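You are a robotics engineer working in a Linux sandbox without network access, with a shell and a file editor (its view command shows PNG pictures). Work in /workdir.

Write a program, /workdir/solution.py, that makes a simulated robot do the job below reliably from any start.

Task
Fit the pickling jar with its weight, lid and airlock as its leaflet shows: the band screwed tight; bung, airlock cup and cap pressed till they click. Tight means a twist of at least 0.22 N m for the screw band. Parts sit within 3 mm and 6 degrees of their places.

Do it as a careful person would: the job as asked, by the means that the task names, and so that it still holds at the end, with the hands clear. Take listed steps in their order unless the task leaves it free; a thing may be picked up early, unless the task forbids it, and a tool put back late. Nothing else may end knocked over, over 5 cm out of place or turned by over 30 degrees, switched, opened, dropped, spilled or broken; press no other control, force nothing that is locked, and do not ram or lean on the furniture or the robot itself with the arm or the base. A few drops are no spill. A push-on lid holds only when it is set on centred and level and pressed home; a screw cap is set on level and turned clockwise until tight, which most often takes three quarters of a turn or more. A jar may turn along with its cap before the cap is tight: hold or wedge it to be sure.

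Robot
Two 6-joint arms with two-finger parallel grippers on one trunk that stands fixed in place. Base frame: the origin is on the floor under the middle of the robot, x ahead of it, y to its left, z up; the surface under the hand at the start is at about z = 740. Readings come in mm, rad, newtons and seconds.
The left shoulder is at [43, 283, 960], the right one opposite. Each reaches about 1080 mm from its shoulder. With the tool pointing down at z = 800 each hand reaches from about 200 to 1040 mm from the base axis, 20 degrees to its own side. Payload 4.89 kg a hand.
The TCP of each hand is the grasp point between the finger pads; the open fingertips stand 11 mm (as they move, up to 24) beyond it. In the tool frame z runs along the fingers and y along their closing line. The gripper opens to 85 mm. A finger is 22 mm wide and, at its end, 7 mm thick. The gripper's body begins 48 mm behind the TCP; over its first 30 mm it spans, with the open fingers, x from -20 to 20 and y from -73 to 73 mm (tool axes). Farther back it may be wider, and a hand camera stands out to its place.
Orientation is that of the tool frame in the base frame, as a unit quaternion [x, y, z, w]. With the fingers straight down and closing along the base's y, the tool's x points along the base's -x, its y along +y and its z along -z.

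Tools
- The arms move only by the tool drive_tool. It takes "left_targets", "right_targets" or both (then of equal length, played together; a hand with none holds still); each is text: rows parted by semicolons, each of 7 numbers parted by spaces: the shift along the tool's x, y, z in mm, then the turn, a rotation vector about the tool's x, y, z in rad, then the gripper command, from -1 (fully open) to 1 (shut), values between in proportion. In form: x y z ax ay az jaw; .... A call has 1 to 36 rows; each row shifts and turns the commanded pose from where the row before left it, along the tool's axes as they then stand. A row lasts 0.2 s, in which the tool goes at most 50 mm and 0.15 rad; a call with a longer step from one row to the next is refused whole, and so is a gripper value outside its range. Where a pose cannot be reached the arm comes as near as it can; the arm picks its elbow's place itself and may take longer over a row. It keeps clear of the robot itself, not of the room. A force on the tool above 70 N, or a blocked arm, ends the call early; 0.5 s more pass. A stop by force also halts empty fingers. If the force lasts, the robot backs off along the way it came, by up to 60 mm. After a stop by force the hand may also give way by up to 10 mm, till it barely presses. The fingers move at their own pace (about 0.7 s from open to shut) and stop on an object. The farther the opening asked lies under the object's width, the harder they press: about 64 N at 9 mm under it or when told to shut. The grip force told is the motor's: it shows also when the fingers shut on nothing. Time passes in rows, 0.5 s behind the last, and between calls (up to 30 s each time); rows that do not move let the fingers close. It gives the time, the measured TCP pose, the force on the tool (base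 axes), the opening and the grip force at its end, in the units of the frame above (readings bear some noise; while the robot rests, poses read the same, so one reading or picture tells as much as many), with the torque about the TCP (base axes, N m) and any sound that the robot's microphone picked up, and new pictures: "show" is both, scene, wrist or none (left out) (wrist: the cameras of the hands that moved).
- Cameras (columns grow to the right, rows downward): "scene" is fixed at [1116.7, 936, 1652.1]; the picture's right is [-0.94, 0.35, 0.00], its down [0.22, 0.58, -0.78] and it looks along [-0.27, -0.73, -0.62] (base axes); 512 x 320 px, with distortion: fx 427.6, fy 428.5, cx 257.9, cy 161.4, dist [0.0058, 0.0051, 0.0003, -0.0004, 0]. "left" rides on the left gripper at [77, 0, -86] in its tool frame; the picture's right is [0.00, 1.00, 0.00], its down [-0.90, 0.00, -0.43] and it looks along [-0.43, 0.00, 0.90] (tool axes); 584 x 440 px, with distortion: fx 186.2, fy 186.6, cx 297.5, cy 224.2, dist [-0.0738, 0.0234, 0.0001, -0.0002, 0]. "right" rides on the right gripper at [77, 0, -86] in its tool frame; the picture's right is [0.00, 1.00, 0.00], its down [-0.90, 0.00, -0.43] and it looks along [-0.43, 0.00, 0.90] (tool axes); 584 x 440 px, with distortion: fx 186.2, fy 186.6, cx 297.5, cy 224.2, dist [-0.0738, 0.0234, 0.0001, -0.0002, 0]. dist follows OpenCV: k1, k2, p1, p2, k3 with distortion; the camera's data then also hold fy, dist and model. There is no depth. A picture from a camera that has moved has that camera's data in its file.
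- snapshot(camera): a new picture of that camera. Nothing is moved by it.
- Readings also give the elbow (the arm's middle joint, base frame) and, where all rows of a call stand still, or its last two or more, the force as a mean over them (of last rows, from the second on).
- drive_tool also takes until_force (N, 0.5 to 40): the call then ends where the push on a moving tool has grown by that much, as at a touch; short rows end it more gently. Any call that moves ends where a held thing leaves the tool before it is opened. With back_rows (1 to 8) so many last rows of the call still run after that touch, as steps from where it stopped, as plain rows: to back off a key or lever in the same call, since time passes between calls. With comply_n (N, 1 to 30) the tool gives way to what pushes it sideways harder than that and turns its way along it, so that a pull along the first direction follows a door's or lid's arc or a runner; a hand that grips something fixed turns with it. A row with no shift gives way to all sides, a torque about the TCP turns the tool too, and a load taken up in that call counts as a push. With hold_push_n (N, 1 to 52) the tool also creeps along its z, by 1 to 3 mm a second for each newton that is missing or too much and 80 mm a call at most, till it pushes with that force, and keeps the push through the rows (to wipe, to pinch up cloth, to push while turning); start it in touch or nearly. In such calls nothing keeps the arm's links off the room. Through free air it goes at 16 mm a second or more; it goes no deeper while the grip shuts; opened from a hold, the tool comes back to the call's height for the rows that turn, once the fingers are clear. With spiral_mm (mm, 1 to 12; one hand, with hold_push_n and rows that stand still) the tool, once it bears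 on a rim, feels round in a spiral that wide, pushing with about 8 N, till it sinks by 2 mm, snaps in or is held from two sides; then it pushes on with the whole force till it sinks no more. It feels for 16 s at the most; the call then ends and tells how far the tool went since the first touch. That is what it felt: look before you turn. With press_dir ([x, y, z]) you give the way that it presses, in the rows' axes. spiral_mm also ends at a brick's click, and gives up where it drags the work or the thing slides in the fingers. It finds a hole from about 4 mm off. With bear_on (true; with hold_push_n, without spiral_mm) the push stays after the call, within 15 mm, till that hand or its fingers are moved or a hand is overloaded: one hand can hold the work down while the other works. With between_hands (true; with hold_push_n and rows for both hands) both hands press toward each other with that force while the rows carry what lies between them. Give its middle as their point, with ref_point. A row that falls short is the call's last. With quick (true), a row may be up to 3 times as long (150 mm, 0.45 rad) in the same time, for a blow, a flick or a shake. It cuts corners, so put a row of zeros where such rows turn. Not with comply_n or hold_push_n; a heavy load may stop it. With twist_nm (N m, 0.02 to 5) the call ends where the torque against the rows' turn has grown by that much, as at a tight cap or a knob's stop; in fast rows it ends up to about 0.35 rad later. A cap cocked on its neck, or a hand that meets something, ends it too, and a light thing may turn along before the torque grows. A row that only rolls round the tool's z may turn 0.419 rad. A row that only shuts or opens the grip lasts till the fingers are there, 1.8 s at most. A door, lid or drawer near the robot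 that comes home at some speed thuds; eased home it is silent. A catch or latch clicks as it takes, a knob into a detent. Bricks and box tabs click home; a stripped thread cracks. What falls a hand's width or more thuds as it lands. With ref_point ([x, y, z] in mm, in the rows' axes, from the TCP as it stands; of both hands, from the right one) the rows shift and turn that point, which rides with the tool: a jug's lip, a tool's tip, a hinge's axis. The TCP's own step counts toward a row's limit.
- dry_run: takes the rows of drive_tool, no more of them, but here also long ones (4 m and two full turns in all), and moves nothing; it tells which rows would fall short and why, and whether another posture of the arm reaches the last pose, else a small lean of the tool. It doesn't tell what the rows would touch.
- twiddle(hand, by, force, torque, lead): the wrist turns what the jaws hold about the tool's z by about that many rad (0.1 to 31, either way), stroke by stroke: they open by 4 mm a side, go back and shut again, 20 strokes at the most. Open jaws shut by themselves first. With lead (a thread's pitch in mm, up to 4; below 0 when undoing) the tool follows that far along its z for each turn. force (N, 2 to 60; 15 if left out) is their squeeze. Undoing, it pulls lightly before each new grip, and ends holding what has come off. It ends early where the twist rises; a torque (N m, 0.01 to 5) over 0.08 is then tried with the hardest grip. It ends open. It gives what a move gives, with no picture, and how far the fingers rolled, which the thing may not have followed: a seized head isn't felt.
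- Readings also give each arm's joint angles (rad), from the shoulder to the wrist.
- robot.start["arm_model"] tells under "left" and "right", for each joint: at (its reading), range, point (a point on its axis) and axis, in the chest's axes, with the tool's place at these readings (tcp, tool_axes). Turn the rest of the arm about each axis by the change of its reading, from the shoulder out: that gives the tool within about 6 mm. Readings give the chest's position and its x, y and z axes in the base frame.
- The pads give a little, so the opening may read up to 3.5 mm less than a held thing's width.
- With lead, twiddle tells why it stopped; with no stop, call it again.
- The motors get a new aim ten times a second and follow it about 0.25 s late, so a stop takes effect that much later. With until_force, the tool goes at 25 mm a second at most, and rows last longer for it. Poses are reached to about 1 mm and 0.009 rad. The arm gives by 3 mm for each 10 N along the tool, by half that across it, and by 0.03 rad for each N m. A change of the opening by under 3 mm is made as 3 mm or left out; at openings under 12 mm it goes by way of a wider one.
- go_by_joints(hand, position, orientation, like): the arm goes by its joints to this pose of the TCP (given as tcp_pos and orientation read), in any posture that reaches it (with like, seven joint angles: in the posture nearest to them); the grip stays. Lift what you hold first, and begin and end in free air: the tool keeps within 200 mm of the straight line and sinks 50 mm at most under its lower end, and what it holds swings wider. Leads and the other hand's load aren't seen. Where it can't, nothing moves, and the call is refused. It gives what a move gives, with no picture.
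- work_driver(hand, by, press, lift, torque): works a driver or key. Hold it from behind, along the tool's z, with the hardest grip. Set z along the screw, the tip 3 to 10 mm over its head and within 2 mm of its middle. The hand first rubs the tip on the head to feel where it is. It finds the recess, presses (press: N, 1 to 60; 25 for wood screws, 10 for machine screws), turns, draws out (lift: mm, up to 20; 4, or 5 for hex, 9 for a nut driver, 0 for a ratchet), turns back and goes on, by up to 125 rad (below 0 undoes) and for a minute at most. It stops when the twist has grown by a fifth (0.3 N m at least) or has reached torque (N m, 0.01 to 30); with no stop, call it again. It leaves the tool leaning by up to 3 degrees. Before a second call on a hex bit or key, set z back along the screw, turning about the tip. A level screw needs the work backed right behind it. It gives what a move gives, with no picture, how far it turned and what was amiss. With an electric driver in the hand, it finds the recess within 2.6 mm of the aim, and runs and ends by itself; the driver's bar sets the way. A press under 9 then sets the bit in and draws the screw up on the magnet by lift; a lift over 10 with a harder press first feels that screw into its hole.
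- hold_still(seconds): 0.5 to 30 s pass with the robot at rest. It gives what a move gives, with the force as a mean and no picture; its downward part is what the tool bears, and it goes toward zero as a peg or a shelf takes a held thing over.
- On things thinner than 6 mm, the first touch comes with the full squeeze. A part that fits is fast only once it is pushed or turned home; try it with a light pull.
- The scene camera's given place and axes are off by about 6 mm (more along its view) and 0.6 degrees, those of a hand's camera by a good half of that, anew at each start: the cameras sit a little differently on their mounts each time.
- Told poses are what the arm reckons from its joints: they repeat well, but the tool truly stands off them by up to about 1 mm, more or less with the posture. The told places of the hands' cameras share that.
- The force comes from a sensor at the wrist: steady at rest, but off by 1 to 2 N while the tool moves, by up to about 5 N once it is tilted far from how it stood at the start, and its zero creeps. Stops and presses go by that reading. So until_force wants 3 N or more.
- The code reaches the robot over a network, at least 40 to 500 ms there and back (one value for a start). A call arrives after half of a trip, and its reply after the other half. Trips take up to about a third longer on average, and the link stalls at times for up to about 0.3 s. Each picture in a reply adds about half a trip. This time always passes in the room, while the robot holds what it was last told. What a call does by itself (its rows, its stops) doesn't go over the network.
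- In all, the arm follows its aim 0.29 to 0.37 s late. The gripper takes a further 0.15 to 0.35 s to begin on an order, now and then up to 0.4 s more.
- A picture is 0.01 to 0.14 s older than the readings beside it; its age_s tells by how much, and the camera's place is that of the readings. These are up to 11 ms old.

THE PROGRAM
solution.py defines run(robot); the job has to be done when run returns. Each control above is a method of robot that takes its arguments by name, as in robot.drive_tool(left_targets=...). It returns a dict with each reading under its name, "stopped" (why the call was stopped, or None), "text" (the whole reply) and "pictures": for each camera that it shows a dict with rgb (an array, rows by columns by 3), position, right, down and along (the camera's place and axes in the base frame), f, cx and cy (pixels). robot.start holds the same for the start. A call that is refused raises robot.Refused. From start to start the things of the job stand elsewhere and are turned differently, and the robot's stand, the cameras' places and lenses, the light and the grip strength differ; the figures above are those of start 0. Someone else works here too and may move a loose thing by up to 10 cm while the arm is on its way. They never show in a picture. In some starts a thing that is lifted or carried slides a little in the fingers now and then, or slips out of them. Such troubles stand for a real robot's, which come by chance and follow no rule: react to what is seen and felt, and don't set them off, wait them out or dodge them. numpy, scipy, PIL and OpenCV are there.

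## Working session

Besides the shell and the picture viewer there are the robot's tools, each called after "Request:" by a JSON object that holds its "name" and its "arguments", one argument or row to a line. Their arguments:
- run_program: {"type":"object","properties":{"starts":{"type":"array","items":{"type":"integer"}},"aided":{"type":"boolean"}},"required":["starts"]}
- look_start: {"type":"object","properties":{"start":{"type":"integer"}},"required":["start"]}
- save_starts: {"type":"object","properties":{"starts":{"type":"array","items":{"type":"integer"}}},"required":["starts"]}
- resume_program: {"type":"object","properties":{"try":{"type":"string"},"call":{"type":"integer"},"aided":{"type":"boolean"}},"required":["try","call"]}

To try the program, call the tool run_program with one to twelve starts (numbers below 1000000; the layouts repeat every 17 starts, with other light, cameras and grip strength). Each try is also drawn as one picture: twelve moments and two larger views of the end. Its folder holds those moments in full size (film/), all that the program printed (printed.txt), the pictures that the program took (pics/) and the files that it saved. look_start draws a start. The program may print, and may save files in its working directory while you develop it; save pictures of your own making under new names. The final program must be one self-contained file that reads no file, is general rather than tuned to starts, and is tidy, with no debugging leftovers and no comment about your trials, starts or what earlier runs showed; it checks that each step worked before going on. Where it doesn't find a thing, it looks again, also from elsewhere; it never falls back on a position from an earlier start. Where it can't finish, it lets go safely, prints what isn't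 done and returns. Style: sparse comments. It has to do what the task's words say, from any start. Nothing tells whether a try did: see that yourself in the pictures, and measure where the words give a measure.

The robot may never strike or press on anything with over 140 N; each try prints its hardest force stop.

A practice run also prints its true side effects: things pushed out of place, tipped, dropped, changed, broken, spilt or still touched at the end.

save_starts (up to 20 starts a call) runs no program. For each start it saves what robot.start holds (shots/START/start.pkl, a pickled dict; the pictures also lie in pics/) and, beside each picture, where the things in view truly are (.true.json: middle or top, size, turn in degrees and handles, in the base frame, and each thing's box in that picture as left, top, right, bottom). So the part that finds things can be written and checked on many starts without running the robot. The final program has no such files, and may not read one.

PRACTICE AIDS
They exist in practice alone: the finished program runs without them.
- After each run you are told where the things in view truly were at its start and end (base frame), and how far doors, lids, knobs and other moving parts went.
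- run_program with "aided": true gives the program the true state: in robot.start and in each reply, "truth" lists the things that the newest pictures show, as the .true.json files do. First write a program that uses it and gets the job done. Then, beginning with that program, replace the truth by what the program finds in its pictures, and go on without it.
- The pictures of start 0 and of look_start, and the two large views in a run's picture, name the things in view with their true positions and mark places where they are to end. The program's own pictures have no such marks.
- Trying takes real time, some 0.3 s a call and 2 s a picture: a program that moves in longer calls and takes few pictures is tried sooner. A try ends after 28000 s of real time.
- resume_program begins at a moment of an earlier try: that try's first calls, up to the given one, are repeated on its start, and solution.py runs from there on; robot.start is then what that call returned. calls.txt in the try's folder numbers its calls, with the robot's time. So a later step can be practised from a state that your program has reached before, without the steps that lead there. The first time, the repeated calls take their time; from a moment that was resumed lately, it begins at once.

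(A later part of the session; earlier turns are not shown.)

```bash
cd /workdir; cat src/a_geom.py src/b_parts.py src/c_kin.py src/d_view.py
```

```text
"""Fits the pickling jar: follower, weight, lid, band, bung, airlock cup, bell and cap.

Lengths are in mm and angles in rad; places are in the base frame unless a name says otherwise.
"""
from contextlib import suppress
from dataclasses import dataclass
from functools import cache, cached_property
from itertools import combinations, pairwise

import cv2
import numpy as np
from numpy.linalg import inv, norm
from scipy import ndimage, optimize
from scipy.spatial import ConvexHull, cKDTree
from scipy.spatial.distance import cdist
from scipy.spatial.transform import Rotation

TABLE = 740.0
TRAY_FLOOR, TRAY_RIM = TABLE + 6, TABLE + 12
UP = np.array([0.0, 0.0, 1.0])
DOWN = np.diag([-1.0, 1.0, -1.0])
FULL_OPENING = 85.2
CAMERA = np.array([[0, -0.903, -0.43, 77], [1, 0, 0, 0], [0, -0.43, 0.903, -86], [0, 0, 0, 1]])


class Trouble(Exception):
    """A step did not work."""


class Lost(Trouble):
    """A part is not where it was thought to be."""


class Cramped(Trouble):
    """No hand can get at a part."""


def unit(v):
    v = np.asarray(v, float)
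    return v / np.maximum(norm(v, axis=-1, keepdims=True), 1e-9)


def rotation(vector):
    return Rotation.from_rotvec(vector).as_matrix()


def rotation_vector(matrix):
    return Rotation.from_matrix(matrix).as_rotvec()


def angle_between(a, b):
    return float(np.arccos(np.clip(unit(a) @ unit(b), -1, 1)))


def frame(place=(0, 0, 0), axes=np.eye(3)):
    pose = np.eye(4)
    pose[:3, :3], pose[:3, 3] = axes, place
    return pose


def turned(angle, place=(0, 0, 0)):
    """A frame turned about z."""
    return frame(place, rotation(angle * UP))


def shifted(pose, by):
    pose = np.array(pose, float)
    pose[..., :3, 3] += by
    return pose


def carry(pose, points):
    return np.asarray(points, float) @ pose[:3, :3].T + pose[:3, 3]


def lattice(counts, steps):
    """Points at these steps round the origin, so many to each side."""
    return np.mgrid[tuple(slice(-n, n + 1) for n in counts)].reshape(len(counts), -1).T * steps


def tool_axes(yaw, lean=0.0):
    """Fingers down; a positive lean lowers the camera's side."""
    return rotation([0, 0, yaw]) @ rotation([0, -lean, 0]) @ DOWN


def fingertip(opening):
    """How far the fingertips stand beyond the TCP."""
    return np.sqrt(57.3 ** 2 - (36.8 - (FULL_OPENING - opening) / 2) ** 2) - 32.9


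@dataclass
class Grip:
    """Fingers this far apart, whose tips reach inset past the point of a part's axis at height."""

    width: float
    height: float
    inset: float
    slack: float = 11  # how much wider they open

    @property
    def opening(self):
        return self.width + self.slack

    def hold(self, degrees):
        """The part's pose in the tool frame when the fingers lean so far from its axis."""
        lean = np.radians(degrees)
        pad = [np.clip(9 * np.sin(lean), -6, 6) * (abs(degrees) < 50), 0, fingertip(self.width) - self.inset]
        axes = tool_axes(0, lean)
        return inv(frame(UP * self.height - axes @ pad, axes))


@dataclass(eq=False)
class Part:
    """A round thing, whose pose has its origin at the foot and its z along the axis."""

    name: str
    colour: tuple  # as in View.colours, the brightness relative to the wood's
    outline: list  # half a section, anticlockwise, as (radius, height)
    seat: float = TABLE  # height of the foot when fitted
    entry: float = TABLE  # height of the foot where it first meets the part below
    entered: float = TABLE  # a foot lower than this has found its way in
    grip: Grip = None
    foot_grip: Grip = None  # for turning it over
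    clear: bool = False
    deep: bool = False  # its mouth, at the foot, looks dark
    least: float = 0.42  # the agreement with close views at which it counts as seen
    pose: np.ndarray = None
    lifted: bool = False  # it may since have fallen, any way up

    BORDER = 30

    def __post_init__(self):
        self.outline = np.array(self.outline, float)
        self.radius, self.height = self.outline.max(0)
        self.rims = [(r, z) for r, z in self.outline if r > 0]
        self.flanks = [(a, b) for a, b in pairwise(self.outline) if b[1] > a[1]]
        size = np.array([self.height + 2 * self.BORDER, self.radius + self.BORDER])
        solid = np.zeros((4 * size).astype(int) + 1, np.uint8)
        cv2.fillPoly(solid, [np.round(4 * (self.outline + [0, self.BORDER])).astype(np.int32)], 1)
        self.field = (ndimage.distance_transform_edt(1 - solid) - ndimage.distance_transform_edt(solid)) / 4
        heights, radii = np.nonzero(solid)
        self.centre = np.average(heights, weights=radii) / 4 - self.BORDER  # the height of the centre of mass
        self.reversible = abs(self.centre - self.height / 2) < 0.5

    @cached_property
    def rests(self):
        """Poses in which it can rest with its centre over the origin; upright comes first."""
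        corners = np.vstack([self.outline, self.outline * [-1, 1]]) - [0, self.centre]
        poses = [frame()]
        for (a, b), (out, up, depth) in zip(corners[(hull := ConvexHull(corners)).simplices], hull.equations):
            alike = up < -0.99 or (up > 0.99 and self.reversible)
            if self.grip and out > -0.01 and not alike and a @ (b - a) < 0 < b @ (b - a):
                lying = frame(-depth * UP, rotation([0, np.arctan2(out, -up), 0])) @ frame(-self.centre * UP)
                poses += [turned(k * np.pi / 12) @ lying for k in range(24 if out > 0.01 else 1)]
        return poses

    @cached_property
    def leanings(self):
        """Poses in which it may lean on something with its centre over the origin."""
        poses = []
        for tilt in (0.3, 0.6, 0.9, 1.2, 1.95, 2.25, 2.55, 2.85)[:4 if self.reversible else 8]:
            axes = rotation([0, tilt, 0])
            pose = frame((-axes[0, 2] * self.centre, 0, -(self.skin() @ axes[2]).min()), axes)
            poses += [turned(turn) @ pose for turn in np.arange(0, 2 * np.pi, 0.24 / np.sin(tilt))]
        return poses

    @property
    def top(self):
        return carry(self.pose, [0, 0, self.height])

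    @property
    def middle(self):
        return carry(self.pose, [0, 0, self.height / 2])

    @property
    def tilt(self):
        return angle_between(self.pose[:3, 2], UP)

    def distance(self, points):
        """Signed distance to the surface from points in the part's own frame."""
        r, z = np.hypot(points[..., 0], points[..., 1]), points[..., 2]
        near_r, near_z = np.minimum(r, self.radius + self.BORDER), np.clip(z, -self.BORDER, self.height + self.BORDER)
        near = self.field[(4 * (near_z + self.BORDER)).astype(int), (4 * near_r).astype(int)]
        return near + np.hypot(r - near_r, z - near_z)

    def skin(self, count=12):
        """Points on the rims of the outline, in the part's own frame."""
        turn = np.linspace(0, 2 * np.pi, count, endpoint=False)
        r, z = self.outline[:, :1], self.outline[:, 1:]
        return np.stack([r * np.cos(turn), r * np.sin(turn), z + 0 * turn], -1).reshape(-1, 3)


def make_sockets():
    """The rings on the airlock's tray."""
    return [Part("wide socket", None, [(7.7, 0), (12.3, 0), (12.3, 11), (7.7, 11)]),
            Part("tall socket", None, [(4.3, 0), (9.3, 0), (9.3, 17), (4.3, 17)])]


def make_parts():
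    """The jar, then its parts in the leaflet's order."""
    return [
        Part("jar", (0.01, -0.45, 0.06),
             [(0, 0), (45, 0), (45, 88), (26.5, 112), (26.5, 135), (23.5, 135), (23.5, 112), (42, 88), (0, 88)],
             clear=True),
        Part("follower", (-0.42, -0.65, -0.1), [(0, 0), (22, 0), (22, 3), (5, 3), (5, 40.5), (0, 40.5)],
             832, 875, 837, Grip(10, 35.5, 5.5, 6), Grip(44, 1.5, 7)),
        Part("weight", (0.05, -0.02, -0.25), [(7.3, 0), (21, 0), (21, 26), (7.3, 26)],
             836, 875, 866, Grip(42, 21.5, 4.5), Grip(42, 2, 7)),
        Part("lid", (0.02, -0.03, 0.2),
             [(7.8, 6), (18.3, 6), (18.3, 0), (22, 0), (22, 6), (26.5, 6), (26.5, 8.3),
              (13.3, 8.3), (13.3, 21), (7.8, 21)],
             869, 875, 872, Grip(26.6, 16.5, 4.5), Grip(53, 7, 5), least=0.57),
        Part("band", (0.17, -0.45, -0.45), [(27, 0), (29.2, 0), (29.2, 16), (19.8, 16), (19.8, 14), (27, 14)],
             864, 878, 872, Grip(58.5, 10.5, 5.5), Grip(58.5, 5.5, 5.5)),
        Part("bung", (0.72, -0.32, -0.7), [(4.2, 0), (7.5, 0), (8.5, 11), (12.3, 11), (12.2, 20.7), (4.2, 20.7)],
             880, 890, 889, Grip(24.6, 16.5, 4.5), Grip(16.5, -1, 7)),
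        Part("cup", (0.04, -0.05, 0.14),
             [(0, 0), (3.7, 0), (3.7, 18.3), (17, 18.3), (17, 66.4), (15.5, 66.4), (15.5, 20), (0, 20)],
             883, 901, 893, Grip(34, 48, 8), Grip(7.4, 4, 5), clear=True),
        Part("bell", (-0.48, 0.38, -0.3), [(10.5, 0), (12, 0), (12, 40.4), (0, 40.4), (0, 39), (10.5, 39)],
             904, 949, 925, Grip(24, 36.5, 4.5), Grip(24, 6, 6), deep=True),
        Part("cap", (0.17, -1.1, 0.1), [(17.5, 0), (20, 0), (20, 12.8), (0, 12.8), (0, 11), (17.5, 11)],
             941, 949, 945, Grip(40, 8.5, 4.5), Grip(40, 4, 4.5)),
    ]
class Arm:
    """Kinematics of one arm with its elbow up, for arrays of poses or joints."""

    def __init__(self, side, model, chest):
        at, axis = np.array(model["point"]), np.array(model["axis"])
        self.inward = 1 if side == "right" else -1
        self.base = np.asarray(chest) + at[0]
        across = axis[1]

        def length(a, b):
            return norm(np.cross(b - a, across))

        self.upper, self.fore, self.wrist = length(at[1], at[3]), length(at[3], at[4]), length(at[5], at[6]) / 2 ** 0.5
        self.offset = (at[5] - at[0]) @ across
        self.hand = (np.array(model["tcp"]) - at[5]) @ np.array(model["tool_axes"])[2]
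        limits = np.delete(np.array(model["range"]), 2, axis=0)
        self.low = np.maximum(limits[:, 0] + 0.12, [-9, -9, 0.22, -9, 0.3, -9])
        self.high = np.minimum(limits[:, 1] - 0.12, [9, 9, 9, 9, np.pi - 0.3, 9])

    def plane(self, first_joint):
        heading = self.inward * first_joint
        c, s, zero = np.cos(heading), np.sin(heading), np.zeros_like(heading)
        return np.stack([c, s, zero], -1), np.stack([-s, c, zero], -1)

    def joints(self, poses):
        """Joint angles for the poses, and whether each is within reach."""
        x, z = poses[..., :3, 0], poses[..., :3, 2]
        centre = poses[..., :3, 3] - self.hand * z - self.base
        radius = np.maximum(np.hypot(centre[..., 0], centre[..., 1]), 150)
        q1 = self.inward * (np.arctan2(centre[..., 1], centre[..., 0]) - np.arcsin(self.offset / radius))
        out, across = self.plane(q1)
        link = unit(np.cross(z, across))
        wrist = centre - self.wrist * link
        r, h = (wrist * out).sum(-1), wrist[..., 2]
        bend = (r * r + h * h - self.upper ** 2 - self.fore ** 2) / (2 * self.upper * self.fore)
        q3 = np.arccos(np.clip(bend, -1, 1))
        q2 = np.arctan2(r, h) - np.arctan2(self.fore * np.sin(q3), self.upper + self.fore * np.cos(q3))
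        q4 = q2 + q3 + np.arctan2(link[..., 2], (link * out).sum(-1))
        q5 = np.pi / 2 - self.inward * np.arcsin(np.clip((z * across).sum(-1), -1, 1))
        q6 = self.inward * np.arctan2((np.cross(link, -x) * z).sum(-1), (link * -x).sum(-1))
        q = np.stack([q1, q2, q3, q4, q5, q6], -1)
        return q, ((q > self.low) & (q < self.high)).all(-1)

    def chain(self, q):
        out, across = self.plane(q[..., 0])
        a, b = q[..., 1, None], q[..., 1, None] + q[..., 2, None]
        pitch, swing, roll = q[..., 3, None] - b, q[..., 4, None], self.inward * q[..., 5, None]
        elbow = self.base + self.upper * (np.sin(a) * out + np.cos(a) * UP)
        wrist = elbow + self.fore * (np.sin(b) * out + np.cos(b) * UP)
        link = np.cos(pitch) * out + np.sin(pitch) * UP
        z = np.sin(swing) * np.cross(across, link) + self.inward * np.cos(swing) * across
        x = -np.cos(roll) * link - np.sin(roll) * np.cross(z, link)
        poses = np.zeros(q.shape[:-1] + (4, 4))
        place = wrist + self.offset * across + self.wrist * link + self.hand * z
        poses[..., :3, :] = np.stack([x, np.cross(z, x), z, place], -1)
        poses[..., 3, 3] = 1
        return poses, elbow, wrist, link, self.inward * across

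    def poses(self, q):
        return self.chain(q)[0]

    def link_balls(self, q):
        """Centres and radii of balls that cover the arm up to the wrist."""
        _, elbow, wrist, link, inward = self.chain(q)
        balls = [(self.base + t * (elbow - self.base) + 138 * inward, 56) for t in np.arange(0.4, 1, 0.12)]
        balls += [(elbow + d * inward, 62) for d in (150, 95, 40, -10)]
        balls += [(elbow + t * (wrist - elbow) + 7 * inward, 54 - 12 * t) for t in np.arange(0.12, 1, 0.1)]
        balls += [(wrist + d * inward, 43) for d in (-20, 20, 60, 100)]
        balls += [(wrist + abs(self.offset) * inward + d * link, 43) for d in (-25, 15, 55)]
        return np.stack([c for c, _ in balls], -2), np.array([r for _, r in balls], float)


def gripper_balls(opening):
    """Balls (x, y, z, radius) in the tool frame that cover the gripper and its camera."""
    tip, half = fingertip(opening), opening / 2
    balls = [(0, 0, z, 41) for z in (-270, -235, -200, -165, -130)]
    balls += [(83, 0, -98, 21), (55, 0, -116, 14), (-42, 0, -90, 17), (-42, 0, -110, 17), (0, 0, -70, 24)]
    for s in (-1, 1):
        balls += [(x, s * (half + 3.5), tip - 4, 4) for x in (-7.5, 0, 7.5)]
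        balls += [(x, s * (half + 6), tip - z, 6.5) for x in (-5, 5) for z in (12, 23, 34)]
        balls += [(0, s * (half + 14), tip - 48, 16), (0, s * (half / 2 + 33), tip - 66, 20),
                  (0, s * (half / 5 + 46), tip - 90, 21), (0, s * 25, -82, 24)]
    return np.array(balls, float)


class View:
    """One picture with its camera; for a hand's camera also the tool's pose and the convex bodies that it carries."""

    def __init__(self, picture, mount=np.eye(4), tool=None, bodies=()):
        self.picture, self.rgb = picture, picture["rgb"].astype(np.float32)
        self.told = frame(picture["position"], np.column_stack([picture[k] for k in ("right", "down", "along")]))
        self.pose, self.tool, self.bodies = self.told @ mount, tool, bodies
        self.focal = np.array([picture["f"], picture.get("fy", picture["f"])])
        self.centre = np.array([picture["cx"], picture["cy"]])
        self.dist = np.array(picture.get("dist", np.zeros(5)), float)

    def project(self, points):
        local = (points - self.pose[:3, 3]) @ self.pose[:3, :3]
        x, y = np.moveaxis(np.clip(local[..., :2] / np.maximum(local[..., 2:], 1e-3), -2.2, 2.2), -1, 0)
        (k1, k2, p1, p2, k3), r = self.dist, x * x + y * y
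        gain = 1 + r * (k1 + r * (k2 + r * k3))
        bent = [x * gain + 2 * p1 * x * y + p2 * (r + 2 * x * x), y * gain + p1 * (r + 2 * y * y) + 2 * p2 * x * y]
        return np.stack(bent, -1) * self.focal + self.centre

    def rays(self, pixels):
        """Directions through the pixels, in the camera's frame."""
        flat = ((np.asarray(pixels, float) - self.centre) / self.focal).reshape(-1, 1, 2)
        flat = cv2.undistortPointsIter(flat, np.eye(3), self.dist, None, None, (cv2.TERM_CRITERIA_COUNT, 20, 0))[:, 0]
        return unit(np.column_stack([flat, np.ones(len(flat))]))

    @staticmethod
    def sample(image, pixels):
        flat = np.asarray(pixels, np.float32).reshape(-1, 2)
        padded = np.pad(flat, ((0, -len(flat) % 256), (0, 0))).reshape(-1, 256, 2)
        values = cv2.remap(image, padded, None, cv2.INTER_LINEAR)
        return values.reshape(-1, *image.shape[2:])[:len(flat)].reshape(pixels.shape[:-1] + image.shape[2:])

    def cover(self, *bodies):
        """A mask of what convex bodies, given by their corners, cover."""
        mask = np.zeros(self.rgb.shape[:2], np.uint8)
        for corners in bodies:
            lines = np.linspace(corners[:, None], corners[None], 4).reshape(-1, 3)
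            lines = lines[(lines - self.pose[:3, 3]) @ self.pose[:3, 2] > 5]
            if len(lines):
                cv2.fillConvexPoly(mask, cv2.convexHull(np.round(self.project(lines)).astype(np.int32)), 1)
        return mask

    @cached_property
    def open(self):
        """1 where the gripper does not hide the scene."""
        mask = self.cover(*[carry(self.tool, corners) for corners in self.bodies])
        mask[[0, -1]] = mask[:, [0, -1]] = 1
        return (1 - cv2.dilate(mask, np.ones((5, 5), np.uint8))).astype(np.float32)

    def shows(self, points):
        return self.sample(self.open, self.project(points)) > 0.9

    @cached_property
    def colours(self):
        """Logarithms of red over green, blue over green, and green."""
        mix = np.array([[1, -1, 0], [0, -1, 1], [0, 1, 0]], np.float32)
        return np.log(cv2.GaussianBlur(self.rgb, (0, 0), 0.8) + 8) @ mix.T

    @cached_property
    def tones(self):
        """Brightness and two colour differences, in which edges are looked for."""
        mix = np.array([[0.33, 0.34, 0.33], [0.9, -0.9, 0], [0.35, 0.35, -0.7]], np.float32)
        return cv2.GaussianBlur(self.rgb @ mix.T, (0, 0), 0.7)

    def grain_of(self, tones):
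        """The doubled direction across the edge at each pixel, of length near 1 where it is distinct."""
        gx, gy = (cv2.Sobel(tones, -1, *order, scale=1 / 8) for order in ((1, 0), (0, 1)))
        tensor = np.stack([(gx * gx - gy * gy).sum(-1), 2 * (gx * gy).sum(-1), (gx * gx + gy * gy).sum(-1)], -1)
        tensor = cv2.GaussianBlur(tensor, (0, 0), 0.6)
        return tensor[..., :2] / (tensor[..., 2:] + self.faint ** 2)

    @cached_property
    def grain(self):
        return self.grain_of(self.tones) * self.open[..., None]

    @cached_property
    def faint(self):
        """The slope of an edge that only just stands out of the noise."""
        slopes = norm(self.tones[:, 2:] - self.tones[:, :-2], axis=-1) / 2
        return max(2.5 * np.percentile(slopes[self.open[:, 1:-1] > 0], 40), 3.0)

    def nearest_edges(self, pixels, normals, reach):
        """How far along each normal the likeliest edge lies, and how distinct it is."""
        steps = np.arange(-2 * reach - 1.5, 2 * reach + 1.6, 0.5)
        along = np.arange(-1, 2)[:, None, None, None] * normals[:, None, ::-1] * [1, -1]
        lines = self.sample(self.tones, pixels[:, None] + steps[:, None] * normals[:, None] + along).mean(0)
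        slope = norm(lines[:, 2:] - lines[:, :-2], axis=-1)
        before, peak, after = slope[:, :-2], slope[:, 1:-1], slope[:, 2:]
        places = steps[2:-2] + 0.25 * (before - after) / np.minimum(before - 2 * peak + after, -1e-6)
        merit = ((peak > before) & (peak >= after)) * np.sqrt(peak) * np.exp(-0.5 * (steps[2:-2] / reach) ** 2)
        best = np.arange(len(pixels)), merit.argmax(1)
        found = merit[best] > 0
        return places[best] * found, found * peak[best] ** 2 / (peak[best] ** 2 + 2 * self.faint ** 2)


def gripper_hulls(opening):
    """Convex pieces of the gripper, as corners in the tool frame."""
    tip, half = fingertip(opening), opening / 2
    sections = [(11, [(half, tip), (half + 7, tip), (half + 12.5, tip - 8), (half + 14, tip - 38), (half, tip - 38)]),
                (19, [(half + 1, tip - 37), (half + 16, tip - 35), (24, -62), (4, -62)]),
                (14, [(half + 6, tip - 40), (half + 20, tip - 33), (half / 2 + 54, tip - 72), (62, -90), (20, -70)]),
                (37, [(0, -68), (42, -68), (42, -100), (0, -100)]), (19, [(0, -48), (26, -48), (26, -70), (0, -70)])]
    return [np.array([(x, s * y, z) for x in (-depth, depth) for y, z in outline])
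            for s in (-1, 1) for depth, outline in sections]


def find_mount(views):
    """How a hand's camera truly sits, relative to its told place, from features that several views share."""
    sift, spots = cv2.SIFT_create(900, contrastThreshold=0.015), []
    for view in views:
        mask = cv2.erode(view.open.astype(np.uint8), np.ones((13, 13), np.uint8))
        points, marks = sift.detectAndCompute(view.rgb.mean(-1).astype(np.uint8), mask)
        spots.append((view.rays([np.array(p.pt) - 0.25 for p in points]), marks))
    pairs = []
    for (a, (rays_a, marks_a)), (b, (rays_b, marks_b)) in combinations(zip(views, spots), 2):
        matches = cv2.BFMatcher().knnMatch(marks_a, marks_b, k=2)
        near = [(m.queryIdx, m.trainIdx) for m, n in matches if m.distance < 0.7 * n.distance]
        if len(near) > 10:
            i, j = np.array(near).T
            pairs.append((a.told, b.told, rays_a[i], rays_b[j]))

    def misses(change):
        mount, errors = frame(change[:3], rotation(change[3:] / 500)), []
        for a, b, rays_a, rays_b in pairs:
            a, b = a @ mount, b @ mount
            rays_a, rays_b, base = rays_a @ a[:3, :3].T, rays_b @ b[:3, :3].T, unit(b[:3, 3] - a[:3, 3])
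            across_a, across_b = np.cross(rays_a, base), np.cross(rays_b, base)
            errors.append((across_a * rays_b).sum(1) / np.sqrt((across_a ** 2 + across_b ** 2).sum(1) + 1e-3))
        return np.concatenate(errors + [change / 2000]) * views[0].focal[0]

    change = np.zeros(6)
    for scale in (2, 0.6, 0.25):
        change = optimize.least_squares(misses, change, loss="cauchy", f_scale=scale).x
    return frame(change[:3], rotation(change[3:] / 500))
```

```bash
cd /workdir; cat src/e_fit.py src/e_table.py
```

```text
def visible_edges(part, pose, view, others=(), spacing=2.5):
    """Points on the edges of a part that a view shows, in the part's frame, with their pixels and normals."""
    eye = carry(inv(pose), view.pose[:3, 3])
    step = spacing * norm(eye) / view.focal[0]
    heading, lines = np.arctan2(eye[1], eye[0]), []
    for r, z in part.rims:
        count = max(int(2 * np.pi * r / step), 6)
        turn = heading + np.arange(count) * 2 * np.pi / count
        lines.append([(r + 0 * turn, turn + ahead, z + 0 * turn) for ahead in (0, 0.02)])
    for (r0, z0), (r1, z1) in part.flanks:
        grazing = (r0 + (r1 - r0) * (eye[2] - z0) / (z1 - z0)) / max(np.hypot(*eye[:2]), 1e-3)
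        count = int((z1 - z0) * np.hypot(*unit(eye)[:2]) / step)
        if abs(grazing) < 1 and count:
            share = np.tile((np.arange(count) + 0.5) / count, 2)
            turn = heading + np.repeat([-1, 1], count) * np.arccos(grazing)
            lines.append([(r0 + (r1 - r0) * s, turn, z0 + (z1 - z0) * s) for s in (share, share + 0.02)])
    r, turn, z = np.moveaxis(np.concatenate(lines, -1), 1, 0)
    points, ahead = np.stack([r * np.cos(turn), r * np.sin(turn), z], -1)
    pixels = view.project(carry(pose, points))
    normals = unit(view.project(carry(pose, ahead)) - pixels)[:, ::-1] * [1, -1]
    sight = points[:, None] + unit(eye - points)[:, None] * np.arange(1, 75, 1.5)[:, None]
    seen = (view.sample(view.open, pixels) > 0.9) & (part.distance(sight).min(1) > -0.45)
    for other in others:
        if not other.clear or norm((pose - other.pose)[:2, 3]) > other.radius:
            seen &= other.distance(carry(inv(other.pose) @ pose, 2 * sight - points[:, None] - 0.5)).min(1) > -0.3
    return points[seen], pixels[seen], normals[seen]


def freedom(shift, turn=(0, 0, 0), axes=np.eye(3)):
    """How far a part may be from its supposed pose: along and about the axes."""
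    return np.kron(np.eye(2), axes) * np.concatenate([shift, turn])


def match_edges(part, pose, view, others, reach):
    """A function of the part's pose that tells how far its edges miss those in the view."""
    points, pixels, normals = visible_edges(part, pose, view, others)
    if not len(points):
        return lambda pose: np.zeros(0)
    offsets, weights = view.nearest_edges(pixels, normals, reach)

    def misses(pose):
        error = ((view.project(carry(pose, points)) - pixels) * normals).sum(1) - offsets
        return np.sign(error) * np.sqrt(weights * np.log1p((error / (0.45 * reach)) ** 2))

    return misses


def fit_edges(part, pose, views, slack, others=(), reaches=(2.5, 1.6, 1.1, 0.9)):
    """The pose near the given one at which the part's edges lie best on those in the views."""
    pivot = carry(pose, UP * part.height / 2)

    def moved(change):
        shift, turn = np.split(slack @ change, 2)
        return frame(pivot + shift, rotation(turn)) @ shifted(pose, -pivot)

    change = np.zeros(6)
    for reach in reaches:
        matches = [match_edges(part, moved(change), view, others, reach) for view in views]
        change = optimize.least_squares(lambda c: np.concatenate([c] + [misses(moved(c)) for misses in matches]),
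                                        change, max_nfev=8, x_scale="jac").x
    return moved(change)


def doubled(normals):
    """The directions with their angles doubled, so that opposite ones are alike."""
    x, y = np.moveaxis(normals, -1, 0)
    return np.stack([x * x - y * y, 2 * x * y], -1)


def edge_scores(part, pose, views, shifts, others=()):
    """For each shift of the part, how well its edges agree with the views, from about 0 to 1."""
    total, count = np.zeros(len(shifts)), 0
    for view in views:
        points, _, normals = visible_edges(part, pose, view, others)
        if len(points):
            grain = view.sample(view.grain, view.project(carry(pose, points) + shifts[:, None]))
            total += (grain * doubled(normals)).sum((1, 2))
            count += len(points)
    return total / max(count, 20)


def colour_error(part, views, bodies, share):
    """How far that share of the pixels which all the convex bodies cover is from having the part's colour."""
    pixels = np.vstack([view.colours[np.all([view.open, *map(view.cover, bodies)], 0)] for view in views])
    if not part.colour or not len(pixels):
        return 0
    mismatch = np.quantile(norm((pixels - part.colour) * [1.5, 1, 0], axis=1), share)
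    return max(mismatch - (0.4 if part.clear else 0.17), 0)


def mouth_evidence(part, pose, view):
    """Positive if the end of a deep part that a view shows is a dark foot or a bright top, else negative."""
    eye = carry(inv(pose), view.pose[:3, 3])
    end = UP * part.height * (eye[2] > part.height / 2)
    whole, spot = (view.colours[view.cover(carry(pose, points)) * view.open > 0, 2]
                   for points in (part.skin(), part.skin() * [0.4, 0.4, 0] + end))
    facing = unit(eye - end)[2]
    return facing * (np.median(spot) - np.quantile(whole, 0.7) + 0.6) if abs(facing) > 0.25 and len(spot) else 0


def agreement(part, pose, views, others=()):
    """How well a part at that pose explains the views, by its edges and its colour."""
    score = edge_scores(part, pose, views, np.zeros((1, 3)), others)[0]
    return score - colour_error(part, views, [carry(pose, part.skin())], 0.25)


def match_resting(part, poses, views, shifts, others):
    """Tries each pose at all shifts and fits the likeliest; returns the best score and pose.

    Upside down, a hollow part shows all the edges that it shows upright, and more; so a near tie tells that it is.
    """
    scores = np.array([edge_scores(part, pose, views, shifts, others) for pose in poses])
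    favour, fits = -0.035 if part.lifted else 0.03, []
    scores += favour * np.array(poses)[:, 2:3, 2]
    for i in np.argsort(-scores.max(1))[:4]:
        if scores[i].max() > 0.7 * scores.max() or not fits:
            pose = shifted(poses[i], shifts[scores[i].argmax()])
            pose = fit_edges(part, pose, views, freedom((2, 2, 1), (0.03, 0.03, 0.1)), others)
            if angle_between(pose[:3, 2], UP) < 0.09:
                pose = frame(carry(pose, UP * part.centre) - UP * part.centre)
                pose = fit_edges(part, pose, views, freedom((1, 1, 0.5)), others, (1.1, 0.9))
            fits.append((agreement(part, pose, views, others), pose))
    score, pose = max(fits, key=lambda fit: fit[0] + favour * fit[1][2, 2])
    if part.deep and part.lifted and sum(mouth_evidence(part, pose, view) for view in views) < 0:
        pose = pose @ frame(UP * part.height, DOWN)
    return score, pose


def match_level(part, pose, views, others, reach):
    """The best score and pose of a part that may have moved sideways."""
    shifts = lattice((int(reach / 1.5),) * 2 + (0,), 1.5)
    pose = shifted(pose, shifts[edge_scores(part, pose, views, shifts, others).argmax()])
    pose = fit_edges(part, pose, views, freedom((1, 1, 0)), others, (1.6, 1.1, 0.9))
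    return agreement(part, pose, views, others), pose


def match_held(part, hold, before, after):
    """How far a held part has slid along the fingers between two views, and how alike its edges then look."""
    points, _, normals = visible_edges(part, before.tool @ hold, before, spacing=1.5)
    slides = np.arange(-48, 49) / 4
    pixels = before.project(carry(before.tool, carry(hold, points) + slides[:, None, None] * UP))
    offsets, weights = before.nearest_edges(pixels[48], normals, 1.2)
    pixels += offsets[:, None] * normals

    def features(view, pixels):
        across = view.sample(view.tones, pixels[..., None, :] + np.linspace(-3.2, 3.2, 9)[:, None] * normals[:, None])
        slopes = norm(np.diff(across, axis=-2), axis=-1)
        strength = (view.sample(view.grain, pixels) * doubled(normals)).sum(-1) * slopes[..., 3:5].mean(-1) ** 0.3
        slopes -= slopes.mean(-1, keepdims=True)
        return strength @ weights ** 2, slopes / np.sqrt((slopes ** 2).sum(-1, keepdims=True) + view.faint ** 2)

    (strength, profiles), (strengths, tried) = features(before, pixels[48]), features(after, pixels)
    scores = 0.6 * strengths / (strength + 1) + 0.4 * (tried * profiles).sum((1, 2)) / ((profiles ** 2).sum() + 1)
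    best = (scores - 0.004 * abs(slides) - 0.03 * (slides != 0)).argmax()
    return slides[best], scores[best]
class Table:
    """What stands on the table, as far as it has been seen."""

    LEAFLET = np.array([(96.5, 0), (-37, 265), (-96.5, 0)])
    LEAFLET_WIDTH = 420
    TRAY = 100  # half its width
    STEP = 3
    GRID = np.moveaxis(np.mgrid[450.0:1200:STEP, -690:691:STEP, :1], 0, -1)[:, :, 0]

    def __init__(self):
        self.parts, self.sockets = make_parts(), make_sockets()
        self.jar = self.parts[0]
        self.stack = [self.jar]
        self.leaflet, self.trays = None, []
        self.heaps, self.bumps = [], []
        self.sought_in_vain = {part: [] for part in self.parts}

    def others(self, but):
        return [thing for thing in self.parts + self.sockets if thing.pose is not None and thing is not but]

    def leaflet_distance(self, points):
        local = carry(inv(self.leaflet), points)
        front, top, back = self.LEAFLET
        faces = [(local[..., ::2] - a) @ unit([(b - a)[1], (a - b)[0]]) for a, b in ((front, top), (top, back))]
        beside = np.maximum(abs(local[..., 1]) - self.LEAFLET_WIDTH / 2, 0)
        return np.hypot(beside, np.maximum(np.max(faces + [local[..., 2] - top[1]], 0), 0))

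    def distance(self, points, but=None):
        """How far each point is from the nearest thing."""
        distance = self.leaflet_distance(points) - 5
        for past in self.past_trays(points):
            beside, above = np.maximum(abs(past + 2) - 2, 0), np.maximum(points[..., 2] - TRAY_RIM, 0)
            distance = np.minimum(distance, np.hypot(beside, above))
        for thing in self.others(but):
            distance = np.minimum(distance, thing.distance(carry(inv(thing.pose), points)))
        for cloud in filter(len, (self.heaps, self.bumps)):
            distance = np.minimum(distance, cKDTree(cloud).query(points, distance_upper_bound=80)[0])
        return distance

    def find_leaflet(self, views):
        """Places the sheet so that it is white just inside its border and not just outside."""
        front, top, _ = np.insert(self.LEAFLET, 1, 0, axis=1)
        length, side = norm(top - front), self.LEAFLET_WIDTH / 2
        papers = [np.exp(-(view.colours[..., :2] ** 2).sum(-1) / 0.04) * (view.colours[..., 2] > 4.3) * view.open
                  for view in views]
        best = np.array([520.0, 0, 0])
        for step, counts in ((16, (13, 20, 6)), (6, (4, 4, 4)), (2, (4, 4, 4))):
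            tries = best + lattice(counts, (step, step, step / 250))
            turns, scores = Rotation.from_rotvec(tries[:, 2:] * UP).as_matrix(), 0
            for sign in (1, -1):
                margin = sign * (step + 6)
                border = [(s * (side - margin), t * length) for s in (-1, 1) for t in np.linspace(0.05, 0.95, 7)]
                border += [(s * side, t) for s in np.linspace(-0.95, 0.95, 8) for t in (margin, length - margin)]
                points = [front + [0, y, 0] + t * (top - front) / length for y, t in border]
                points += [(x, s * (side - margin), 0) for s in (-1, 1) for x in np.linspace(-70, 80, 12)]
                points = np.array(points) @ turns.transpose(0, 2, 1) + (tries * [1, 1, 0] + TABLE * UP)[:, None]
                for view, paper in zip(views, papers):
                    scores += sign * view.sample(paper, view.project(points)).mean(1)
            best = tries[scores.argmax()]
        if scores.max() > 0.05 * len(views):
            self.leaflet = turned(best[2], (*best[:2], TABLE))

    def find_trays(self, views):
        """Looks for the two square rims in a map of edges as from straight above."""
        points, grain, total = self.GRID + TRAY_RIM * UP, 0, 1e-3
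        for view in views:
            weight = (view.shows(points) * (300 / norm(points - view.pose[:3, 3], axis=-1)) ** 3)[..., None]
            grain, total = grain + weight * view.grain_of(view.sample(view.tones, view.project(points))), total + weight
        grain = (grain / total).astype(np.float32)
        normals = np.array([(1, 0), (0, 1), (-1, 0), (0, -1)])[:, None]
        rim = (self.TRAY - 2) * (normals + np.linspace(-0.85, 0.85, 9)[:, None] * normals[..., ::-1])

        def scores(tries, image):
            c, s = np.cos(tries[:, 2]), np.sin(tries[:, 2])
            turns = np.moveaxis(np.array([[c, s], [-s, c]]), -1, 0)[:, None]
            cells = (rim @ turns + tries[:, None, None, :2] - self.GRID[0, 0, :2]) / self.STEP
            sides = (View.sample(image, cells[..., ::-1]) * doubled((normals @ turns)[..., ::-1])).sum(-1).mean(-1)
            return np.sort(sides)[:, :3].mean(1)

        tries = lattice((28, 56, 13), (8, 8, 0.06)) + [780, 0, 0]
        blurred = cv2.GaussianBlur(grain, (0, 0), 1)
        merits = np.concatenate([scores(some, blurred) for some in np.array_split(tries, 20)])
        self.trays = []
        for _ in range(2):
            best = tries[merits.argmax()]
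            merits[norm((tries - best)[:, :2], axis=1) < 180] = 0
            near = best + lattice((8, 8, 7), (1, 1, 0.008))
            fine = scores(near, grain)
            if fine.max() > 0.45:
                x, y, turn = near[fine.argmax()]
                self.trays.append(turned(turn, (x, y, 0)))

    def past_trays(self, points):
        """For each tray, how far outside it each point lies as seen from above."""
        return [abs(carry(inv(tray), points)[..., :2]).max(-1) - self.TRAY for tray in self.trays]

    def floor(self, point):
        """The point on the table or a tray that lies under the given one."""
        return np.array([*point[:2], TRAY_FLOOR if any(past < 0 for past in self.past_trays(point)) else TABLE])

    @staticmethod
    def agreed(views, images, points, share=0.5):
        """A quantile of what the images show at the points, over the views that show them from near by."""
        values = np.array([view.sample(image, view.project(points)) for view, image in zip(views, images)])
        ranges = np.array([norm(points - view.pose[:3, 3], axis=-1) for view in views])
        ranges[~np.array([view.shows(points) for view in views])] = np.inf
        values[~(ranges < ranges.min(0) + 200)] = np.inf
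        values.sort(0)
        picks = (share * np.isfinite(values).sum(0)).astype(int)
        return np.nan_to_num(np.take_along_axis(values, picks[None], 0)[0], posinf=0)

    def overhead(self, views):
        """The colours just over the table as from straight above, and how they differ from the wood round them."""
        points = self.GRID + (TABLE + 18) * UP
        colours = self.agreed(views, [view.colours for view in views], points)
        wood = np.median(colours[(abs(points[..., :2] - [830, 0]) < [150, 400]).all(-1) & (colours[..., 2] > 0)], 0)
        colours[(self.leaflet_distance(points) < 3) | (colours[..., 2] == 0)] = wood
        around = cv2.resize(ndimage.median_filter(colours[::5, ::5], (11, 11, 1)), colours.shape[1::-1])
        return colours - around * UP, colours - around

    def map_obstacles(self, views):
        """Notes coloured heaps that are none of the parts."""
        points = self.GRID[::4, ::4, None] + np.arange(TABLE + 12, TABLE + 135, 12)[:, None] * UP
        tints = [abs(view.colours @ np.array([0.89, 0.46, 0], np.float32)) for view in views]
        labels = ndimage.label((self.agreed(views, tints, points, 0.1) > 0.15) & (self.distance(points) > 14))[0]
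        footprints = np.bincount(labels[..., 0].ravel())
        self.heaps = points[np.isin(labels, np.nonzero(footprints[1:] > 30)[0] + 1)]

    def likely_spots(self, part, overhead):
        """Places where a patch of the part's size and colour stands out, with the colour's mismatch."""
        blur = np.array([1, 1, 0]) * min(part.radius, 36) / 2.2 / self.STEP
        colours, contrast = (ndimage.gaussian_filter(m, blur) for m in overhead)
        mismatch = norm((colours - part.colour) * [1.5, 1, 0.5], axis=-1)
        merit = np.minimum(norm(contrast * [1, 1, 0.5], axis=-1), 0.25) - mismatch
        merit -= 0.0015 * np.maximum(abs(self.GRID[..., :2] - [800, 0]) - [230, 430], 0).sum(-1)
        peaks = merit == ndimage.maximum_filter(merit, 7)
        spots = self.GRID[peaks] + (TABLE + 18) * UP
        free = self.distance(spots, part) > 5
        for other in self.others(part):
            free &= norm((spots - other.middle)[:, :2], axis=1) > other.radius * (other.tilt < 0.4)
        return [(self.floor(spots[i]), mismatch[peaks][i]) for i in np.argsort(-merit[peaks]) if free[i]][:8]

    def past_jar(self, point, eyes):
        """Whether the jar leaves a point on the table in sight from each of those places."""
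        if self.jar.pose is None or norm((point - self.jar.top)[:2]) < 40:
            return True
        return self.jar.distance(np.linspace(point, eyes, 20)[2:] - self.jar.pose[:3, 3]).min(0) > 8

    def find(self, part, poses, views, overhead, unlikely, least):
        """Looks for a part all over the table; at the unlikely places it must match better."""
        shifts = lattice([int(3 + part.radius ** 2 / 100)] * 2 + [1], (2.4, 2.4, 4))
        eyes, best = np.array([view.pose[:3, 3] for view in views]), (least, None)
        for spot, mismatch in self.likely_spots(part, overhead):
            if best[0] < 0.6 - mismatch / 2:
                around = spot + lattice((1, 1, 1), 15 + part.radius / 2) + part.centre * UP
                shown = np.array([view.shows(around).mean() for view in views]) * self.past_jar(around.mean(0), eyes)
                near = [views[i] for i in np.argsort(norm(eyes - spot, axis=1) - 500 * shown)[:4]]
                score, pose = match_resting(part, shifted(poses, spot), near, shifts, self.others(part))
                score -= 0.12 * sum(norm(carry(pose, UP * part.height / 2) - place) < 20 for place in unlikely)
                best = max(best, (score - mismatch / 2, pose), key=lambda fit: fit[0])
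        if best[1] is not None:
            self.place(part, best[1])

    def take_stock(self, views):
        """Finds the jar and the loose parts anew, the most distinct first; what is not found has no pose."""
        unlikely = {part: places + [other.middle for other in self.others(part)]
                    for part, places in self.sought_in_vain.items()}
        for thing in self.parts + self.sockets:
            thing.pose = None
        self.heaps, self.bumps = [], []
        self.find_trays(views)
        overhead, named = self.overhead(views), {part.name: part for part in self.parts}
        for part in map(named.get, ("jar", "bell", "bung", "cap", "follower", "lid", "weight", "band", "cup")):
            if part not in self.stack[1:]:
                self.find(part, part.rests, views, overhead, unlikely[part], 0.36)
        for part in self.parts[len(self.stack):]:
            if part.pose is None and part.lifted:
                self.find(part, part.rests + part.leanings, views, overhead, unlikely[part], 0.1)
        self.map_obstacles(views)

    def place(self, part, pose):
        """Notes a part's pose; what is fitted moves with the jar, and what nearly rests on the floor does so."""
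        if part in self.stack:
            for fitted in self.stack:
                fitted.pose = frame((*carry(pose, UP * part.height)[:2], fitted.seat))
            return
        centre = carry(pose, UP * part.centre)
        rest = min(part.rests, key=lambda rest: abs(rest[2, 2] - pose[2, 2]))
        rest = turned(np.arctan2(*pose[1::-1, 2]) - np.arctan2(*rest[1::-1, 2]), self.floor(centre)) @ rest
        low = (centre - carry(rest, UP * part.centre))[2] < (6.5 if part.lifted else 14)
        part.pose = rest if low and angle_between(rest[:3, 2], pose[:3, 2]) < 0.09 else pose

    def height_error(self, views):
        """How much higher these views show the resting parts than they are."""
        errors, shifts = [], lattice((3, 3, 4), (2, 2, 3.5))
        for part in self.parts:
            if part.pose is not None and not part.clear:
                skin = carry(part.pose, part.skin())
                near = [view for view in views if norm(view.pose[:3, 3] - part.top) < 380 and view.shows(skin).all()]
                if len(near) > 2:
                    score, pose = match_resting(part, [part.pose], near, shifts, self.others(part))
                    if score > part.least:
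                        errors.append(carry(pose - part.pose, UP * part.centre)[2])
        return np.median(errors or [0])

    def measure(self, part, views):
        """Corrects a part's pose from close views; returns its pose as seen, or None if it is not there."""
        centre, others, least = carry(part.pose, UP * part.centre), self.others(part), part.least
        if part in self.stack:
            score, pose = match_level(part, part.pose, views, others, 12)
        elif centre[2] < TABLE + 70:
            poses = [part.pose, *shifted(part.rests, self.floor(centre))]
            score, pose = match_resting(part, poses, views, lattice((6, 6, 1), (2, 2, 3)), others)
        elif part.seat + part.height < self.jar.top[2]:
            score, pose = match_level(part, frame((*centre[:2], part.seat)), views, others, 6)
            mouth = self.jar.top + self.jar.skin() * [0.4, 0.4, 0]
            score, least = score - colour_error(part, views, [mouth, carry(pose, part.skin())], 0.5), 0.28
        else:
            score, pose = match_resting(part, [frame(centre - UP * part.centre)], views, lattice((5, 5, 4), 2), others)
        if score < 0.68 and part.lifted and part not in self.stack:
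            astray = self.match_astray(part, centre, views)
            if astray[0] > max(score, part.least) + 0.13:
                score, pose = astray
        if score < least:
            self.sought_in_vain[part].append(part.middle)
            return None
        self.place(part, pose)
        return pose

    def match_astray(self, part, near, views):
        """The best score and pose of a part that may lean on something or have come to rest anywhere on the jar."""
        top = max((fitted.top for fitted in self.stack), key=lambda top: top[2])
        base = top if near[2] > TABLE + 70 else self.floor(near)
        sunk = [frame((*base[:2], z)) for z in np.arange(part.entered, base[2], 5)]
        poses = [*shifted(part.rests + part.leanings, base), *sunk]
        return match_resting(part, poses, views, lattice((12, 12, 0), 2.4), self.others(part))

    def confirm(self, part, view):
        """Tells whether one more view shows the part where it is thought to be, unless something hides it."""
        shown, free = (len(visible_edges(part, part.pose, view, others)[0]) for others in (self.others(part), ()))
        if shown < free / 2 or view.shows(carry(part.pose, part.skin())).mean() < 0.5:
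            return True
        score, pose = match_level(part, part.pose, [view], self.others(part), 7.5)
        return score > 0.35 and norm(pose - part.pose) < 3.5

    def find_sockets(self, part, views):
        """Notes the tray's sockets near a part, where they may be in the fingers' way."""
        spot = frame((*part.middle[:2], TRAY_FLOOR))
        for socket in self.sockets:
            socket.pose = None
        for socket in self.sockets:
            shifts = lattice((32, 32, 0), 1.6)
            shifts = shifts[self.distance(spot[:3, 3] + shifts + socket.height * UP) > socket.radius - 3]
            if len(shifts):
                score, pose = match_resting(socket, [spot], views, shifts, ())
                socket.pose = pose if score > 0.5 else None

    def bare_spots(self, part, near):
        """A few clear places for the part, not far from that point."""
        spots, best = lattice((12, 30, 0), 10) + [760, 0, TABLE], []
        room = np.min([self.distance(spots + z * UP, part) for z in (15, 70)], 0)
        cost = np.maximum(85 - room, 0) + 0.08 * norm(spots - near, axis=1)
        for _ in range(3):
            best.append(self.floor(spots[cost.argmin()]))
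            cost[norm(spots - best[-1], axis=1) < 130] = np.inf
        return best
```

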